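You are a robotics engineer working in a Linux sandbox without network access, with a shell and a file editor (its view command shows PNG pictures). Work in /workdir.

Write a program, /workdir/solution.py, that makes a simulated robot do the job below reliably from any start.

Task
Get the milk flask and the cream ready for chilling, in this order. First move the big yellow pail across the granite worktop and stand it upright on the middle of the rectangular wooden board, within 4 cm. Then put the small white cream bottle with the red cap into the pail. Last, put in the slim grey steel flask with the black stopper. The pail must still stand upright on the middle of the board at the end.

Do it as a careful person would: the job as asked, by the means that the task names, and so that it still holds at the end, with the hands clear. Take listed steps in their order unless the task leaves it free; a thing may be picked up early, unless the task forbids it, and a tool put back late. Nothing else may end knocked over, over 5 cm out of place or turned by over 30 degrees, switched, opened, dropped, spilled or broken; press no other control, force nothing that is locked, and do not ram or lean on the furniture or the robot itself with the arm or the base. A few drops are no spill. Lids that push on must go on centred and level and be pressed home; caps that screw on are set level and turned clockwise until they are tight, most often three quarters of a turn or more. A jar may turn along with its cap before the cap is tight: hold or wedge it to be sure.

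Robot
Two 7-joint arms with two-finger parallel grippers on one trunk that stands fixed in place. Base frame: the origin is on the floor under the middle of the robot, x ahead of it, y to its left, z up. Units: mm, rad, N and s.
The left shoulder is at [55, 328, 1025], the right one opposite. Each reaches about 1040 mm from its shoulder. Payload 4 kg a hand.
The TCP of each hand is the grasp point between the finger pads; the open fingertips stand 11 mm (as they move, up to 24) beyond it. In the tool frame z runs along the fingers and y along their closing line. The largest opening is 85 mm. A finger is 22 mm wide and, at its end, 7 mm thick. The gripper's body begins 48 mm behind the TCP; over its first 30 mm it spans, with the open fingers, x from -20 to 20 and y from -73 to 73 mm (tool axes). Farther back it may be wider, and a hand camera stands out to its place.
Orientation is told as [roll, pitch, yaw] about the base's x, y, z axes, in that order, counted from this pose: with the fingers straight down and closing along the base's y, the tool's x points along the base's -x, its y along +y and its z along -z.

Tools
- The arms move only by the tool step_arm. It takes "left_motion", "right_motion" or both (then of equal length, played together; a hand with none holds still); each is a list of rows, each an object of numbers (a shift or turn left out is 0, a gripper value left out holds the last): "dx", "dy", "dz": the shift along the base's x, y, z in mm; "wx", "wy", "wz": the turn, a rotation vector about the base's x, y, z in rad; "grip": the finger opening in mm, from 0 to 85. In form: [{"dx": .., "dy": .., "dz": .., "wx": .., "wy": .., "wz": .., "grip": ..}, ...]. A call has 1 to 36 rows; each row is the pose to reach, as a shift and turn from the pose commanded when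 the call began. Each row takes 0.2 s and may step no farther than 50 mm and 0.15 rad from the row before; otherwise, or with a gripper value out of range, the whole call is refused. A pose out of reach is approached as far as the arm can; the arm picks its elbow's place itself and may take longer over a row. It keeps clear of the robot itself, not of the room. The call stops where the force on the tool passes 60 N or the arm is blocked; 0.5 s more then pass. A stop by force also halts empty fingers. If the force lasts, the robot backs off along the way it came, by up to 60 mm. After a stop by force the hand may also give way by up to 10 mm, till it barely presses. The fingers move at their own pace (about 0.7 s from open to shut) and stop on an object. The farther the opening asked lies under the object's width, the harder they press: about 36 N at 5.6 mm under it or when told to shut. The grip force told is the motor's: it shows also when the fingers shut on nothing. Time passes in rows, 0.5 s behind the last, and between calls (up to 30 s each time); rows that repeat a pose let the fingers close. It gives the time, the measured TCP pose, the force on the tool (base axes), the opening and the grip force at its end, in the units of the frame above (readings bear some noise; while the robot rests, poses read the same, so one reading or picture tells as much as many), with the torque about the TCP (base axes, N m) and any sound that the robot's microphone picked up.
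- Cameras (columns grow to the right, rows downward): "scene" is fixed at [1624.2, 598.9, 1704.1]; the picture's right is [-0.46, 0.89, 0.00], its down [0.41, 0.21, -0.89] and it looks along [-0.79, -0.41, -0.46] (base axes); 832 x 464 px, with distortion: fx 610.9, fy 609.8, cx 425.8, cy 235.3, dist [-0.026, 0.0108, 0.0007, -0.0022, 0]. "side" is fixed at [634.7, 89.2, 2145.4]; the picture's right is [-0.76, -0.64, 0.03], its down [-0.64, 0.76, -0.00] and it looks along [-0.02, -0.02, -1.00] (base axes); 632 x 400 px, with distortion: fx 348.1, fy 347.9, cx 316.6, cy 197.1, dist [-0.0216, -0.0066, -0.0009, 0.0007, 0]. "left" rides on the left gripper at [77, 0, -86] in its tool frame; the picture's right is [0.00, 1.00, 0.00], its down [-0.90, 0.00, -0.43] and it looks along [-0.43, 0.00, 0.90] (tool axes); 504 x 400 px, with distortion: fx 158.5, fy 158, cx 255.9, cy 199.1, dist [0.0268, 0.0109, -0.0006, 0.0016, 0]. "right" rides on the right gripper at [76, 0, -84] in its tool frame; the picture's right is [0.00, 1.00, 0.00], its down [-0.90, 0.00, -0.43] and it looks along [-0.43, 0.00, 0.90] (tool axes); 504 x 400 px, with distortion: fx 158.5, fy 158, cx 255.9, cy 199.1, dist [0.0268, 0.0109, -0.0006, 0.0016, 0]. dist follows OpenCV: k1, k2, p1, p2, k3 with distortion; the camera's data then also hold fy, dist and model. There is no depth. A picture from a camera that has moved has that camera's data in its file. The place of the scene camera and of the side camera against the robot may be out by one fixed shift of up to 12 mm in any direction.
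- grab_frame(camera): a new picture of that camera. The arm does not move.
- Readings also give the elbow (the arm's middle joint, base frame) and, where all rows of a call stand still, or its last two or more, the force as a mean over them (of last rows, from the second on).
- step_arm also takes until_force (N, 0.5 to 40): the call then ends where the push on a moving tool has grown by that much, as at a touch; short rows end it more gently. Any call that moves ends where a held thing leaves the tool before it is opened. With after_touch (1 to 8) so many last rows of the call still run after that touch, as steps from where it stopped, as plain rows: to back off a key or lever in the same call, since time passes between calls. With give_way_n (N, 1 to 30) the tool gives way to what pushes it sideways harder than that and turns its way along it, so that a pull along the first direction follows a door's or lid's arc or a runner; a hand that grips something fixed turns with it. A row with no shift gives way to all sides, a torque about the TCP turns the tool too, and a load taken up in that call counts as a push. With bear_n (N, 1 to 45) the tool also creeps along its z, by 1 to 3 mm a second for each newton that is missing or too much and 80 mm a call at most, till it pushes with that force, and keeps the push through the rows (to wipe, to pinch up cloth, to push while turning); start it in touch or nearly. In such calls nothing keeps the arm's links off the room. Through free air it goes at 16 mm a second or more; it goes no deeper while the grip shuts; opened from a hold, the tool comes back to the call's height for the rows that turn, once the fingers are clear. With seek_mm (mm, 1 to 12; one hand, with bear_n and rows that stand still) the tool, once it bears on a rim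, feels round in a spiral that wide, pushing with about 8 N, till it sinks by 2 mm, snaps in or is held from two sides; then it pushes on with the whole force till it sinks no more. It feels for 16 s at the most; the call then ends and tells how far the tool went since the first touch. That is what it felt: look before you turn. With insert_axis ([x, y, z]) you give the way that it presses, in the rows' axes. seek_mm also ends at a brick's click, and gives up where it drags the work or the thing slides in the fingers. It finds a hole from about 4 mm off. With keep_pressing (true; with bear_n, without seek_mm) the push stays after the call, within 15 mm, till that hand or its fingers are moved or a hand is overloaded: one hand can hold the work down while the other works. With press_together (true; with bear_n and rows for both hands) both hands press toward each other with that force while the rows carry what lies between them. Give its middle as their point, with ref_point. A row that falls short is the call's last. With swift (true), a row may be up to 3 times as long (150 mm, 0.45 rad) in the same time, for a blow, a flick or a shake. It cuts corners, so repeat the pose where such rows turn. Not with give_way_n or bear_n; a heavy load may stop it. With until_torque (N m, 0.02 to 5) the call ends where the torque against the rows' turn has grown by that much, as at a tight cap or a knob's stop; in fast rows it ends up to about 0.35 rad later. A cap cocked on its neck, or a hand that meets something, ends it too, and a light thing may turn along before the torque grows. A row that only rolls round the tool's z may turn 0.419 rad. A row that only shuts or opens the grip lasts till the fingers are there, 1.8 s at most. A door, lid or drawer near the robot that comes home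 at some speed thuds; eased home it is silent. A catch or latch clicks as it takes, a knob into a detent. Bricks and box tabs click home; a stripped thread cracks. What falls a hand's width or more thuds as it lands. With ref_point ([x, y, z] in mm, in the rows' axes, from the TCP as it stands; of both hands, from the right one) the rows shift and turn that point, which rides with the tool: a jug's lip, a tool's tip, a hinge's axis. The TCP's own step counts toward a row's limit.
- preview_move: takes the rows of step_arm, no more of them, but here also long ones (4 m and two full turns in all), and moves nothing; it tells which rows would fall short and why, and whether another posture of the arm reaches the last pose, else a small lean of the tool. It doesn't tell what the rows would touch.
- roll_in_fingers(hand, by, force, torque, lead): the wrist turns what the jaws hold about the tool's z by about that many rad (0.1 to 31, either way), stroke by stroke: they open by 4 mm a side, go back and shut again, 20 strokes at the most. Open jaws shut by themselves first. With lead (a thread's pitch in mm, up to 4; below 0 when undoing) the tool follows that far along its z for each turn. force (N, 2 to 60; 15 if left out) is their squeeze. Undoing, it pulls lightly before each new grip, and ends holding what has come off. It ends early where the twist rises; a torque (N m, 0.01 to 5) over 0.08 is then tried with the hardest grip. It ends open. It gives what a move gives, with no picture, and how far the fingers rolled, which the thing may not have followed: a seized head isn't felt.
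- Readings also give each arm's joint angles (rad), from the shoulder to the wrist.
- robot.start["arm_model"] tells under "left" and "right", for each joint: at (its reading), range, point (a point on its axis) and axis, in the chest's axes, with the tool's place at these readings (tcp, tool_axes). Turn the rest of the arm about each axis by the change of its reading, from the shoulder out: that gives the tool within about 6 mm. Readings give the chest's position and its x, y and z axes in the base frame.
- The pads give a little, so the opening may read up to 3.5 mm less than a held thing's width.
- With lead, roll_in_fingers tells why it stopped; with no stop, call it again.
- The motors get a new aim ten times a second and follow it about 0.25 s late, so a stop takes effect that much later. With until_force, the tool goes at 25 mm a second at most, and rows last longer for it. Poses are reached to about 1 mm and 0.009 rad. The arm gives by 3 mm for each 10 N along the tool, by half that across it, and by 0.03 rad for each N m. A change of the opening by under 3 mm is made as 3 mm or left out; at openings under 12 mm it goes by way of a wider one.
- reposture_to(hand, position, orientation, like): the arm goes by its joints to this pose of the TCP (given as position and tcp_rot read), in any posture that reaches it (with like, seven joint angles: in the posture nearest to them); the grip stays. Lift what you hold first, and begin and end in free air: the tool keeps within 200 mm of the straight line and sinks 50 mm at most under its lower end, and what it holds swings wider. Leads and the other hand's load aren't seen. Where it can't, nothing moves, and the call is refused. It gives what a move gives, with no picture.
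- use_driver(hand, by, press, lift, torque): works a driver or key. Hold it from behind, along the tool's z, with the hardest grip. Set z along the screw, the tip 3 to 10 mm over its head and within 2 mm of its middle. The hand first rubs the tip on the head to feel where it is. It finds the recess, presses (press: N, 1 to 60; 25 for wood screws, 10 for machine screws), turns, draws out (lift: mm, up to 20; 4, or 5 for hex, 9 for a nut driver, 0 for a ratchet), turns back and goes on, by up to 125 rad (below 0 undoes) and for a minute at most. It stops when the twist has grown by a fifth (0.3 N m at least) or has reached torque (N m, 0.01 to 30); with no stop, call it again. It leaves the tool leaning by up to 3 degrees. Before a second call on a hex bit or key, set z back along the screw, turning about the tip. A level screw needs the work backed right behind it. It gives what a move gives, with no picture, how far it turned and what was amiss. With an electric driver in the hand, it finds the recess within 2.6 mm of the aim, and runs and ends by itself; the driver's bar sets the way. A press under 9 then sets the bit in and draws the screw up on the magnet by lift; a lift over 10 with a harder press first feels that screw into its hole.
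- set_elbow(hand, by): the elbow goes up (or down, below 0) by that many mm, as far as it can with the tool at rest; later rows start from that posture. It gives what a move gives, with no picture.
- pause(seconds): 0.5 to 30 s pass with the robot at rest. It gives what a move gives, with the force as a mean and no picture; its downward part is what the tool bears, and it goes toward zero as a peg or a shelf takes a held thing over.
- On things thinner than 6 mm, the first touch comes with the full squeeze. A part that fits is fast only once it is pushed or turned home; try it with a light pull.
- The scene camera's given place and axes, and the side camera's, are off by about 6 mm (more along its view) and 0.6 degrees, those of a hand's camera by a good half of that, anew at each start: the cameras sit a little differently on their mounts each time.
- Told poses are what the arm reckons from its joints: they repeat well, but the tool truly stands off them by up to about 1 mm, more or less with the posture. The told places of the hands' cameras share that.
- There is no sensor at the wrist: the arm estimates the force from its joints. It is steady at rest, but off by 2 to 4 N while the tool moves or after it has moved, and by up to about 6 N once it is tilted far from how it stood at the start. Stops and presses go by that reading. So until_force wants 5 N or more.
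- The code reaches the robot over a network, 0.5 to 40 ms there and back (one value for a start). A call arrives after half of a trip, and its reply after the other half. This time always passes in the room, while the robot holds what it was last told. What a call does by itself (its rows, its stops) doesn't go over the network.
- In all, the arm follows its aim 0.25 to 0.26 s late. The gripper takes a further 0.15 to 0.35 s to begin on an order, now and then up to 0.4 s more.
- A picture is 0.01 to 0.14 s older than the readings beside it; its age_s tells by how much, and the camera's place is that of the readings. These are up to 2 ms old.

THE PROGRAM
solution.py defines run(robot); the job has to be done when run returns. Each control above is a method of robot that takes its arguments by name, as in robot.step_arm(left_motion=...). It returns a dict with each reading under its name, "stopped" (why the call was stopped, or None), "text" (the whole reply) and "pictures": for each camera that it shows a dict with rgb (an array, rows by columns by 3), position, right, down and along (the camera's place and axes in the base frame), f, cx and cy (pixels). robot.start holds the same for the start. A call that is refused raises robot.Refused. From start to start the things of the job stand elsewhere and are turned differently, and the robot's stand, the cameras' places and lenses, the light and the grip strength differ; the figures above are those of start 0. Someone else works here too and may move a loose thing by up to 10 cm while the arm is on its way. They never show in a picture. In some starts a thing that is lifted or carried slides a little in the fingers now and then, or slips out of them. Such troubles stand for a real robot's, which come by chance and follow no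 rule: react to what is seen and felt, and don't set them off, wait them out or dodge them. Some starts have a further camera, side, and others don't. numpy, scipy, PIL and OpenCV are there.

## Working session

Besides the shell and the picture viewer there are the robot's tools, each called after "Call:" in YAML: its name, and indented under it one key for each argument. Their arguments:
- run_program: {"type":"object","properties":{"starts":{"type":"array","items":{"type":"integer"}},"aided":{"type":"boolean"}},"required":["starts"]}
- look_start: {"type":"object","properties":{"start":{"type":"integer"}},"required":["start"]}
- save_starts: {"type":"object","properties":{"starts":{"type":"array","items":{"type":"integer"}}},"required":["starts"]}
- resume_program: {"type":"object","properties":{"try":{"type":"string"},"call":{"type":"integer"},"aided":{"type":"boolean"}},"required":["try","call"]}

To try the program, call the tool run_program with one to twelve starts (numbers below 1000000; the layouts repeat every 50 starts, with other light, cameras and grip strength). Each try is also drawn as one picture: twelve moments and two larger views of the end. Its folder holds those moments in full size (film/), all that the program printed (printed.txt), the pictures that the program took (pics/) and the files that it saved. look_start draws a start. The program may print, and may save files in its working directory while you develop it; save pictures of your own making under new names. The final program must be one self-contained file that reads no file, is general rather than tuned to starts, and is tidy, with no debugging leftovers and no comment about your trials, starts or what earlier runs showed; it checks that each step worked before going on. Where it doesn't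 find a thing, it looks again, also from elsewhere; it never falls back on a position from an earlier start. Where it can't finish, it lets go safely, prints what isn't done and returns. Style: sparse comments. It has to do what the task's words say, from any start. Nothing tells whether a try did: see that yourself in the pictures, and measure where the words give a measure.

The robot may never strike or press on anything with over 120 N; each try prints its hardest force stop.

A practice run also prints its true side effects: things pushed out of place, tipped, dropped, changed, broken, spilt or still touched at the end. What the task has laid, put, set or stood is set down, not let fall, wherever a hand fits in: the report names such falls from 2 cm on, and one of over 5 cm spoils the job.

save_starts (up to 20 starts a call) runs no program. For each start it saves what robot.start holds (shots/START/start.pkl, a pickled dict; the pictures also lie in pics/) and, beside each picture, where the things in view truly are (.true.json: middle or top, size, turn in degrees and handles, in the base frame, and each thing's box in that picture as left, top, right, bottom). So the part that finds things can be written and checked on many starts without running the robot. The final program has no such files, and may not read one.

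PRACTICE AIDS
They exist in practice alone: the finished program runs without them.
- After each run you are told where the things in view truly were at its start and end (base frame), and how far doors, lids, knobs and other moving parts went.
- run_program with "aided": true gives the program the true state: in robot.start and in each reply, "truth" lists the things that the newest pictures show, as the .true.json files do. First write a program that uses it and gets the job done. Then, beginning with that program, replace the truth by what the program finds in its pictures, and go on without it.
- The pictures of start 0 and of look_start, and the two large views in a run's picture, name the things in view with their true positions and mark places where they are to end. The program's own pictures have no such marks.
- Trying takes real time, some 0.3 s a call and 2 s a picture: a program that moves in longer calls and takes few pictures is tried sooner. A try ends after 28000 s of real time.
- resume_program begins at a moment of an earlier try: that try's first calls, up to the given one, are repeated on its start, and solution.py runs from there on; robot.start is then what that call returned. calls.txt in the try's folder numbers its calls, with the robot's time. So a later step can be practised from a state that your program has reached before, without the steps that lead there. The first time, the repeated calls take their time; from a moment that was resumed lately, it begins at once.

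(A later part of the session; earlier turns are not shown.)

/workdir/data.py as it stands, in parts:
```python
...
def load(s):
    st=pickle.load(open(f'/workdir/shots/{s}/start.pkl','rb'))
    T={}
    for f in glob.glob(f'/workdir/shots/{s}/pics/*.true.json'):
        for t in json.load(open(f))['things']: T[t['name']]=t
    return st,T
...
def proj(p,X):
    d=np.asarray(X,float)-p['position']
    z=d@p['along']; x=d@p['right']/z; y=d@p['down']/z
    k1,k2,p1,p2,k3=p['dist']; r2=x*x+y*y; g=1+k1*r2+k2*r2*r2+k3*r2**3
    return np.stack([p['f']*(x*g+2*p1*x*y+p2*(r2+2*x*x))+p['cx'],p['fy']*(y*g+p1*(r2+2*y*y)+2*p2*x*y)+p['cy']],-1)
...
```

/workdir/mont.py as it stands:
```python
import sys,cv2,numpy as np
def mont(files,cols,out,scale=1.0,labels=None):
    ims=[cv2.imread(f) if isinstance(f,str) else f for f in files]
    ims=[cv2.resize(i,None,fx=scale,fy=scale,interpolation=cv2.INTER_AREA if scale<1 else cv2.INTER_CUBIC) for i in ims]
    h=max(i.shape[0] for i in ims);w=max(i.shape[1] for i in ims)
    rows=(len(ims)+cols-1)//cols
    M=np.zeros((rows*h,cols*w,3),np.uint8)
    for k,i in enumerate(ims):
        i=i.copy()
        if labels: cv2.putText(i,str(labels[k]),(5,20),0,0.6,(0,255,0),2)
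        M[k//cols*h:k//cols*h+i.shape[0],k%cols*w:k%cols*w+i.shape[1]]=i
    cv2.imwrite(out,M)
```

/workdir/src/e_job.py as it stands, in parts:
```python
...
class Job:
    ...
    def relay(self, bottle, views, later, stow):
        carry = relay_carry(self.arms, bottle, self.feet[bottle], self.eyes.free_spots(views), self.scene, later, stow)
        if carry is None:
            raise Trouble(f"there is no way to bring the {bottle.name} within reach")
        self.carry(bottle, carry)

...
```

Call:
run_program:
  starts: [2,4,13,17,33,35,43,47]
  aided: true

```text
start 2: the program ran to its end; ended at 184 s after 116 calls; force stops 0; side effects: none; picture: runs/012_start2/film.png
truly, at the start (base frame, mm): bucket middle [612.0, 382.0, 1032.0], turned 144.0 degrees; wooden board middle [851.0, 230.0, 908.0], turned -129.0 degrees; cream bottle middle [830.0, -72.0, 984.0], turned 107.0 degrees; pail top [612.0, 382.0, 904.0], turned 144.0 degrees; steel flask middle [936.0, -309.0, 1017.0], turned 164.0 degrees; bucket handle middle [689.0, 489.0, 1138.0], turned to 93.0 degrees (shut 93.0, open -93.0); oven temperature knob middle [510.0, -371.0, 792.0], turned to 0.0 degrees (shut 0.0, open 255.0); oven function knob middle [423.0, -478.0, 792.0], turned to 0.0 degrees (shut 0.0, open 120.0); black scarf middle [176.0, 625.0, 946.0], its own corners [[145.0, 804.0, 903.0], [50.0, 626.0, 846.0], [199.0, 506.0, 851.0], [346.0, 626.0, 906.0]], 46% lying open; oven timer knob middle [595.0, -267.0, 792.0], turned to 0.0 degrees (shut 0.0, open 240.0); front left burner knob middle [337.0, -584.0, 792.0], turned to 0.0 degrees (shut 0.0, open 180.0)
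truly, at the end (base frame, mm): bucket middle [854.0, 226.0, 1048.0], turned 111.0 degrees; wooden board middle [851.0, 230.0, 908.0], turned -129.0 degrees; cream bottle middle [879.0, 182.0, 1004.0], turned 112.0 degrees; steel flask middle [866.0, 266.0, 1037.0], turned -140.0 degrees; steel flask stopper middle [866.0, 266.0, 1147.0], turned -140.0 degrees
truly, parts that move: bucket handle turns from 93 (shut) to -93 (open) degrees: 93 at the start, 93 to 93 on the way, 93 at the end; oven temperature knob turns from 0 (shut) to 255 (open) degrees: 0 at the start, 0 to 0 on the way, 0 at the end; oven function knob turns from 0 (shut) to 120 (open) degrees: 0 at the start, 0 to 0 on the way, 0 at the end; oven timer knob turns from 0 (shut) to 240 (open) degrees: 0 at the start, 0 to 0 on the way, 0 at the end; front left burner knob turns from 0 (shut) to 180 (open) degrees: 0 at the start, 0 to 0 on the way, 0 at the end; kettle switch turns from 0 (shut) to 14 (open) degrees: 0 at the start, 0 to 0 on the way, 0 at the end; kettle lid turns from 0 (shut) to 82 (open) degrees: -0 at the start, -0 to -0 on the way, -0 at the end
Done.

start 4: the program ran to its end; ended at 178 s after 115 calls; force stops 0; side effects: none; picture: runs/012_start4/film.png
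truly, at the start (base frame, mm): bucket middle [673.0, 362.0, 1032.0], turned -133.0 degrees; wooden board middle [894.0, 153.0, 908.0], turned -43.0 degrees; cream bottle middle [840.0, -63.0, 984.0], turned 145.0 degrees; pail top [673.0, 362.0, 904.0], turned -133.0 degrees; steel flask middle [903.0, -262.0, 1017.0], turned 134.0 degrees; bucket handle middle [576.0, 453.0, 1138.0], turned to 93.0 degrees (shut 93.0, open -93.0); oven temperature knob middle [512.0, -390.0, 792.0], turned to 0.0 degrees (shut 0.0, open 255.0); black scarf middle [245.0, 626.0, 946.0], its own corners [[226.0, 807.0, 903.0], [120.0, 635.0, 846.0], [260.0, 505.0, 851.0], [415.0, 615.0, 906.0]], 46% lying open; oven function knob middle [417.0, -491.0, 792.0], turned to 0.0 degrees (shut 0.0, open 120.0); oven timer knob middle [603.0, -292.0, 792.0], turned to 0.0 degrees (shut 0.0, open 240.0); front left burner knob middle [325.0, -591.0, 792.0], turned to 0.0 degrees (shut 0.0, open 180.0)
truly, at the end (base frame, mm): bucket middle [879.0, 154.0, 1048.0], turned -166.0 degrees; wooden board middle [894.0, 153.0, 908.0], turned -43.0 degrees; cream bottle middle [893.0, 107.0, 1004.0], turned 139.0 degrees; pail top [879.0, 154.0, 920.0], turned -166.0 degrees; steel flask middle [911.0, 191.0, 1037.0], turned 173.0 degrees; bucket handle middle [847.0, 283.0, 1154.0], turned to 93.0 degrees (shut 93.0, open -93.0)
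truly, parts that move: bucket handle turns from 93 (shut) to -93 (open) degrees: 93 at the start, 93 to 93 on the way, 93 at the end; oven temperature knob turns from 0 (shut) to 255 (open) degrees: 0 at the start, 0 to 0 on the way, 0 at the end; oven function knob turns from 0 (shut) to 120 (open) degrees: 0 at the start, 0 to 0 on the way, 0 at the end; oven timer knob turns from 0 (shut) to 240 (open) degrees: 0 at the start, 0 to 0 on the way, 0 at the end; front left burner knob turns from 0 (shut) to 180 (open) degrees: 0 at the start, 0 to 0 on the way, 0 at the end; kettle switch turns from 0 (shut) to 14 (open) degrees: 0 at the start, 0 to 0 on the way, 0 at the end; kettle lid turns from 0 (shut) to 82 (open) degrees: -0 at the start, -0 to -0 on the way, -0 at the end
Done.

start 13: the program ran to its end; ended at 107 s after 54 calls; force stops 0; side effects: none; picture: runs/012_start13/film.png
truly, at the start (base frame, mm): bucket middle [653.0, 214.0, 1032.0], turned 134.0 degrees; wooden board middle [867.0, 21.0, 908.0], turned -141.0 degrees; cream bottle middle [980.0, -110.0, 984.0], turned 6.0 degrees; pail top [653.0, 214.0, 904.0], turned 134.0 degrees; steel flask middle [798.0, -355.0, 1017.0], turned 166.0 degrees; black scarf middle [288.0, 547.0, 946.0], its own corners [[295.0, 729.0, 903.0], [165.0, 573.0, 846.0], [286.0, 425.0, 851.0], [455.0, 513.0, 906.0]], 46% lying open; oven timer knob middle [514.0, -412.0, 792.0], turned to 0.0 degrees (shut 0.0, open 240.0); oven temperature knob middle [410.0, -497.0, 792.0], turned to 0.0 degrees (shut 0.0, open 255.0); bucket handle middle [749.0, 306.0, 1138.0], turned to 93.0 degrees (shut 93.0, open -93.0); linen cloth middle [409.0, 658.0, 915.0], its own corners [[321.0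, 1035.0, 901.0], [67.0, 746.0, 901.0], [450.0, 268.0, 901.0], [736.0, 510.0, 905.0]], 73% lying open; spectacles middle [394.0, 754.0, 982.0], turned -167.0 degrees; oven function knob middle [303.0, -584.0, 792.0], turned to 0.0 degrees (shut 0.0, open 120.0); steel flask stopper middle [798.0, -355.0, 1127.0], turned 166.0 degrees; bombilla straw middle [736.0, 499.0, 990.0], turned 61.0 degrees
truly, at the end (base frame, mm): bucket middle [653.0, 214.0, 1032.0], turned 134.0 degrees; wooden board middle [867.0, 21.0, 908.0], turned -141.0 degrees; cream bottle middle [980.0, -110.0, 984.0], turned 6.0 degrees; pail top [653.0, 214.0, 904.0], turned 134.0 degrees; steel flask middle [798.0, -355.0, 1017.0], turned 166.0 degrees; bucket handle middle [749.0, 306.0, 1138.0], turned to 93.0 degrees (shut 93.0, open -93.0); steel flask stopper middle [798.0, -355.0, 1127.0], turned 166.0 degrees
truly, parts that move: oven timer knob turns from 0 (shut) to 240 (open) degrees: 0 at the start, 0 to 0 on the way, 0 at the end; oven temperature knob turns from 0 (shut) to 255 (open) degrees: 0 at the start, 0 to 0 on the way, 0 at the end; bucket handle turns from 93 (shut) to -93 (open) degrees: 93 at the start, 93 to 93 on the way, 93 at the end; oven function knob turns from 0 (shut) to 120 (open) degrees: 0 at the start, 0 to 0 on the way, 0 at the end

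start 17: the program ran to its end; ended at 147 s after 88 calls; force stops 0; side effects: none; picture: runs/012_start17/film.png
truly, at the start (base frame, mm): bucket middle [590.0, 217.0, 1032.0], turned 37.0 degrees; wooden board middle [838.0, 13.0, 908.0], turned 38.0 degrees; cream bottle middle [687.0, -265.0, 984.0], turned 45.0 degrees; pail top [590.0, 217.0, 904.0], turned 37.0 degrees; steel flask middle [788.0, -476.0, 1017.0], turned 167.0 degrees; lid middle [687.0, -265.0, 1063.0], turned 45.0 degrees; black scarf middle [248.0, 580.0, 946.0], its own corners [[255.0, 762.0, 903.0], [125.0, 606.0, 846.0], [247.0, 459.0, 851.0], [415.0, 546.0, 906.0]], 46% lying open; oven timer knob middle [476.0, -379.0, 792.0], turned to 0.0 degrees (shut 0.0, open 240.0); oven temperature knob middle [372.0, -463.0, 792.0], turned to 0.0 degrees (shut 0.0, open 255.0); bucket handle middle [670.0, 112.0, 1138.0], turned to 93.0 degrees (shut 93.0, open -93.0); oven function knob middle [265.0, -550.0, 792.0], turned to 0.0 degrees (shut 0.0, open 120.0); linen cloth middle [370.0, 692.0, 915.0], its own corners [[281.0, 1068.0, 901.0], [27.0, 779.0, 901.0], [411.0, 301.0, 901.0], [697.0, 544.0, 905.0]], 73% lying open; bombilla straw middle [696.0, 533.0, 990.0], turned 61.0 degrees; spectacles middle [354.0, 788.0, 982.0], turned -167.0 degrees; steel mate cup middle [703.0, 553.0, 945.0], turned -141.0 degrees; steel flask stopper middle [788.0, -476.0, 1127.0], turned 167.0 degrees
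truly, at the end (base frame, mm): bucket middle [842.0, 14.0, 1048.0], turned 45.0 degrees; wooden board middle [838.0, 13.0, 908.0], turned 38.0 degrees; cream bottle middle [866.0, -28.0, 1004.0], turned 57.0 degrees; pail top [842.0, 14.0, 920.0], turned 45.0 degrees; steel flask middle [847.0, 54.0, 1037.0], turned -150.0 degrees
truly, parts that move: oven timer knob turns from 0 (shut) to 240 (open) degrees: 0 at the start, 0 to 0 on the way, 0 at the end; oven temperature knob turns from 0 (shut) to 255 (open) degrees: 0 at the start, 0 to 0 on the way, 0 at the end; bucket handle turns from 93 (shut) to -93 (open) degrees: 93 at the start, 93 to 93 on the way, 93 at the end; oven function knob turns from 0 (shut) to 120 (open) degrees: 0 at the start, 0 to 0 on the way, 0 at the end; kettle switch turns from 0 (shut) to 14 (open) degrees: 0 at the start, 0 to 0 on the way, 0 at the end; kettle lid turns from 0 (shut) to 82 (open) degrees: -0 at the start, -0 to -0 on the way, -0 at the end
Done.

start 33: the program ran to its end; ended at 128 s after 54 calls; force stops 0; side effects: none; picture: runs/012_start33/film.png
truly, at the start (base frame, mm): bucket middle [615.0, 355.0, 1032.0], turned -129.0 degrees; wooden board middle [846.0, 196.0, 908.0], turned -129.0 degrees; cream bottle middle [983.0, 79.0, 984.0], turned -171.0 degrees; steel flask middle [844.0, -221.0, 1017.0], turned -1.0 degrees; bucket handle middle [511.0, 437.0, 1138.0], turned to 93.0 degrees (shut 93.0, open -93.0); oven temperature knob middle [512.0, -408.0, 792.0], turned to 0.0 degrees (shut 0.0, open 255.0); black scarf middle [167.0, 584.0, 946.0], its own corners [[135.0, 763.0, 903.0], [42.0, 583.0, 846.0], [192.0, 465.0, 851.0], [338.0, 587.0, 906.0]], 46%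 lying open; oven function knob middle [426.0, -516.0, 792.0], turned to 0.0 degrees (shut 0.0, open 120.0); oven timer knob middle [595.0, -304.0, 792.0], turned to 0.0 degrees (shut 0.0, open 240.0); bombilla straw middle [615.0, 634.0, 990.0], turned 74.0 degrees; steel mate cup middle [617.0, 655.0, 945.0], turned -129.0 degrees; front left burner knob middle [341.0, -623.0, 792.0], turned to 0.0 degrees (shut 0.0, open 180.0)
truly, at the end (base frame, mm): bucket middle [615.0, 355.0, 1032.0], turned -129.0 degrees; wooden board middle [846.0, 196.0, 908.0], turned -129.0 degrees; cream bottle middle [983.0, 79.0, 984.0], turned -171.0 degrees; pail top [615.0, 355.0, 904.0], turned -129.0 degrees; steel flask middle [844.0, -221.0, 1017.0], turned -1.0 degrees; bucket handle middle [511.0, 437.0, 1138.0], turned to 93.0 degrees (shut 93.0, open -93.0); steel flask stopper middle [844.0, -221.0, 1127.0], turned -1.0 degrees
truly, parts that move: bucket handle turns from 93 (shut) to -93 (open) degrees: 93 at the start, 93 to 93 on the way, 93 at the end; oven temperature knob turns from 0 (shut) to 255 (open) degrees: 0 at the start, 0 to 0 on the way, 0 at the end; oven function knob turns from 0 (shut) to 120 (open) degrees: 0 at the start, 0 to 0 on the way, 0 at the end; oven timer knob turns from 0 (shut) to 240 (open) degrees: 0 at the start, 0 to 0 on the way, 0 at the end; front left burner knob turns from 0 (shut) to 180 (open) degrees: 0 at the start, 0 to 0 on the way, 0 at the end

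start 35: the program ran to its end; ended at 243 s after 163 calls; force stops 0; side effects: none; picture: runs/012_start35/film.png
truly, at the start (base frame, mm): bucket middle [713.0, 332.0, 1032.0], turned -136.0 degrees; wooden board middle [976.0, 166.0, 908.0], turned 134.0 degrees; cream bottle middle [875.0, -379.0, 984.0], turned -155.0 degrees; pail top [713.0, 332.0, 904.0], turned -136.0 degrees; steel flask middle [944.0, -289.0, 1017.0], turned 9.0 degrees; bucket handle middle [621.0, 427.0, 1138.0], turned to 93.0 degrees (shut 93.0, open -93.0); black scarf middle [298.0, 617.0, 946.0], its own corners [[289.0, 798.0, 903.0], [174.0, 631.0, 846.0], [308.0, 495.0, 851.0], [468.0, 597.0, 906.0]], 46% lying open; oven temperature knob middle [514.0, -412.0, 792.0], turned to 0.0 degrees (shut 0.0, open 255.0); oven function knob middle [415.0, -508.0, 792.0], turned to 0.0 degrees (shut 0.0, open 120.0); oven timer knob middle [610.0, -319.0, 792.0], turned to 0.0 degrees (shut 0.0, open 240.0); front left burner knob middle [317.0, -603.0, 792.0], turned to 0.0 degrees (shut 0.0, open 180.0)
truly, at the end (base frame, mm): bucket middle [973.0, 163.0, 1048.0], turned -175.0 degrees; wooden board middle [976.0, 166.0, 908.0], turned 134.0 degrees; cream bottle middle [923.0, 183.0, 1004.0], turned -112.0 degrees; steel flask middle [1003.0, 157.0, 1037.0], turned 39.0 degrees
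truly, parts that move: bucket handle turns from 93 (shut) to -93 (open) degrees: 93 at the start, 93 to 93 on the way, 93 at the end; oven temperature knob turns from 0 (shut) to 255 (open) degrees: 0 at the start, 0 to 0 on the way, 0 at the end; oven function knob turns from 0 (shut) to 120 (open) degrees: 0 at the start, 0 to 0 on the way, 0 at the end; oven timer knob turns from 0 (shut) to 240 (open) degrees: 0 at the start, 0 to 0 on the way, 0 at the end; front left burner knob turns from 0 (shut) to 180 (open) degrees: 0 at the start, 0 to 0 on the way, 0 at the end; kettle switch turns from 0 (shut) to 14 (open) degrees: 0 at the start, 0 to 0 on the way, 0 at the end; kettle lid turns from 0 (shut) to 82 (open) degrees: -0 at the start, -0 to -0 on the way, -0 at the end
Done.

start 43: the program ran to its end; ended at 65 s after 54 calls; force stops 0; side effects: none; picture: runs/012_start43/film.png
truly, at the start (base frame, mm): bucket middle [613.0, 404.0, 1032.0], turned -46.0 degrees; wooden board middle [858.0, 265.0, 908.0], turned -128.0 degrees; cream bottle middle [989.0, 168.0, 984.0], turned -125.0 degrees; pail top [613.0, 404.0, 904.0], turned -46.0 degrees; steel flask middle [803.0, -77.0, 1017.0], turned -74.0 degrees; bucket handle middle [518.0, 312.0, 1138.0], turned to 93.0 degrees (shut 93.0, open -93.0); oven function knob middle [439.0, -448.0, 792.0], turned to 0.0 degrees (shut 0.0, open 120.0); oven temperature knob middle [524.0, -340.0, 792.0], turned to 0.0 degrees (shut 0.0, open 255.0); front left burner knob middle [354.0, -554.0, 792.0], turned to 0.0 degrees (shut 0.0, open 180.0); black scarf middle [178.0, 652.0, 946.0], its own corners [[145.0, 831.0, 903.0], [53.0, 651.0, 846.0], [203.0, 533.0, 851.0],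 [349.0, 655.0, 906.0]], 46% lying open; oven timer knob middle [608.0, -235.0, 792.0], turned to 0.0 degrees (shut 0.0, open 240.0); back left burner knob middle [304.0, -617.0, 792.0], turned to 0.0 degrees (shut 0.0, open 180.0)
truly, at the end (base frame, mm): bucket middle [613.0, 404.0, 1032.0], turned -46.0 degrees; wooden board middle [858.0, 265.0, 908.0], turned -128.0 degrees; cream bottle middle [989.0, 168.0, 984.0], turned -125.0 degrees; pail top [613.0, 404.0, 904.0], turned -46.0 degrees; steel flask middle [803.0, -77.0, 1017.0], turned -74.0 degrees; bucket handle middle [518.0, 312.0, 1138.0], turned to 93.0 degrees (shut 93.0, open -93.0); steel flask stopper middle [803.0, -77.0, 1127.0], turned -74.0 degrees
truly, parts that move: bucket handle turns from 93 (shut) to -93 (open) degrees: 93 at the start, 93 to 93 on the way, 93 at the end; oven function knob turns from 0 (shut) to 120 (open) degrees: 0 at the start, 0 to 0 on the way, 0 at the end; oven temperature knob turns from 0 (shut) to 255 (open) degrees: 0 at the start, 0 to 0 on the way, 0 at the end; front left burner knob turns from 0 (shut) to 180 (open) degrees: 0 at the start, 0 to 0 on the way, 0 at the end; oven timer knob turns from 0 (shut) to 240 (open) degrees: 0 at the start, 0 to 0 on the way, 0 at the end; back left burner knob turns from 0 (shut) to 180 (open) degrees: 0 at the start, 0 to 0 on the way, 0 at the end

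start 47: the program ran to its end; ended at 245 s after 144 calls; force stops 0; side effects: none; picture: runs/012_start47/film.png
truly, at the start (base frame, mm): bucket middle [731.0, 268.0, 1032.0], turned -141.0 degrees; wooden board middle [924.0, 64.0, 908.0], turned -141.0 degrees; cream bottle middle [953.0, -106.0, 984.0], turned 146.0 degrees; pail top [731.0, 268.0, 904.0], turned -141.0 degrees; steel flask middle [879.0, -480.0, 1017.0], turned -173.0 degrees; bucket handle middle [647.0, 371.0, 1138.0], turned to 93.0 degrees (shut 93.0, open -93.0); black scarf middle [342.0, 588.0, 946.0], its own corners [[348.0, 769.0, 903.0], [219.0, 613.0, 846.0], [341.0, 466.0, 851.0], [509.0, 554.0, 906.0]], 46% lying open; oven temperature knob middle [469.0, -456.0, 792.0], turned to 0.0 degrees (shut 0.0, open 255.0); oven timer knob middle [573.0, -371.0, 792.0], turned to 0.0 degrees (shut 0.0, open 240.0); oven function knob middle [362.0, -543.0, 792.0], turned to 0.0 degrees (shut 0.0, open 120.0); linen cloth middle [463.0, 699.0, 915.0], its own corners [[374.0, 1076.0, 901.0], [120.0, 786.0, 901.0], [506.0, 309.0, 901.0], [791.0, 552.0, 905.0]], 73% lying open; spectacles middle [447.0, 795.0, 982.0], turned -167.0 degrees
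truly, at the end (base frame, mm): bucket middle [915.0, 67.0, 1048.0], turned -170.0 degrees; wooden board middle [924.0, 64.0, 908.0], turned -141.0 degrees; cream bottle middle [961.0, 86.0, 1004.0], turned 126.0 degrees; steel flask middle [920.0, 17.0, 1037.0], turned -148.0 degrees
truly, parts that move: bucket handle turns from 93 (shut) to -93 (open) degrees: 93 at the start, 93 to 93 on the way, 93 at the end; oven temperature knob turns from 0 (shut) to 255 (open) degrees: 0 at the start, 0 to 0 on the way, 0 at the end; oven timer knob turns from 0 (shut) to 240 (open) degrees: 0 at the start, 0 to 0 on the way, 0 at the end; oven function knob turns from 0 (shut) to 120 (open) degrees: 0 at the start, 0 to 0 on the way, 0 at the end; kettle switch turns from 0 (shut) to 14 (open) degrees: 0 at the start, 0 to 0 on the way, 0 at the end; kettle lid turns from 0 (shut) to 82 (open) degrees: -0 at the start, -0 to -0 on the way, -0 at the end
Done.
```

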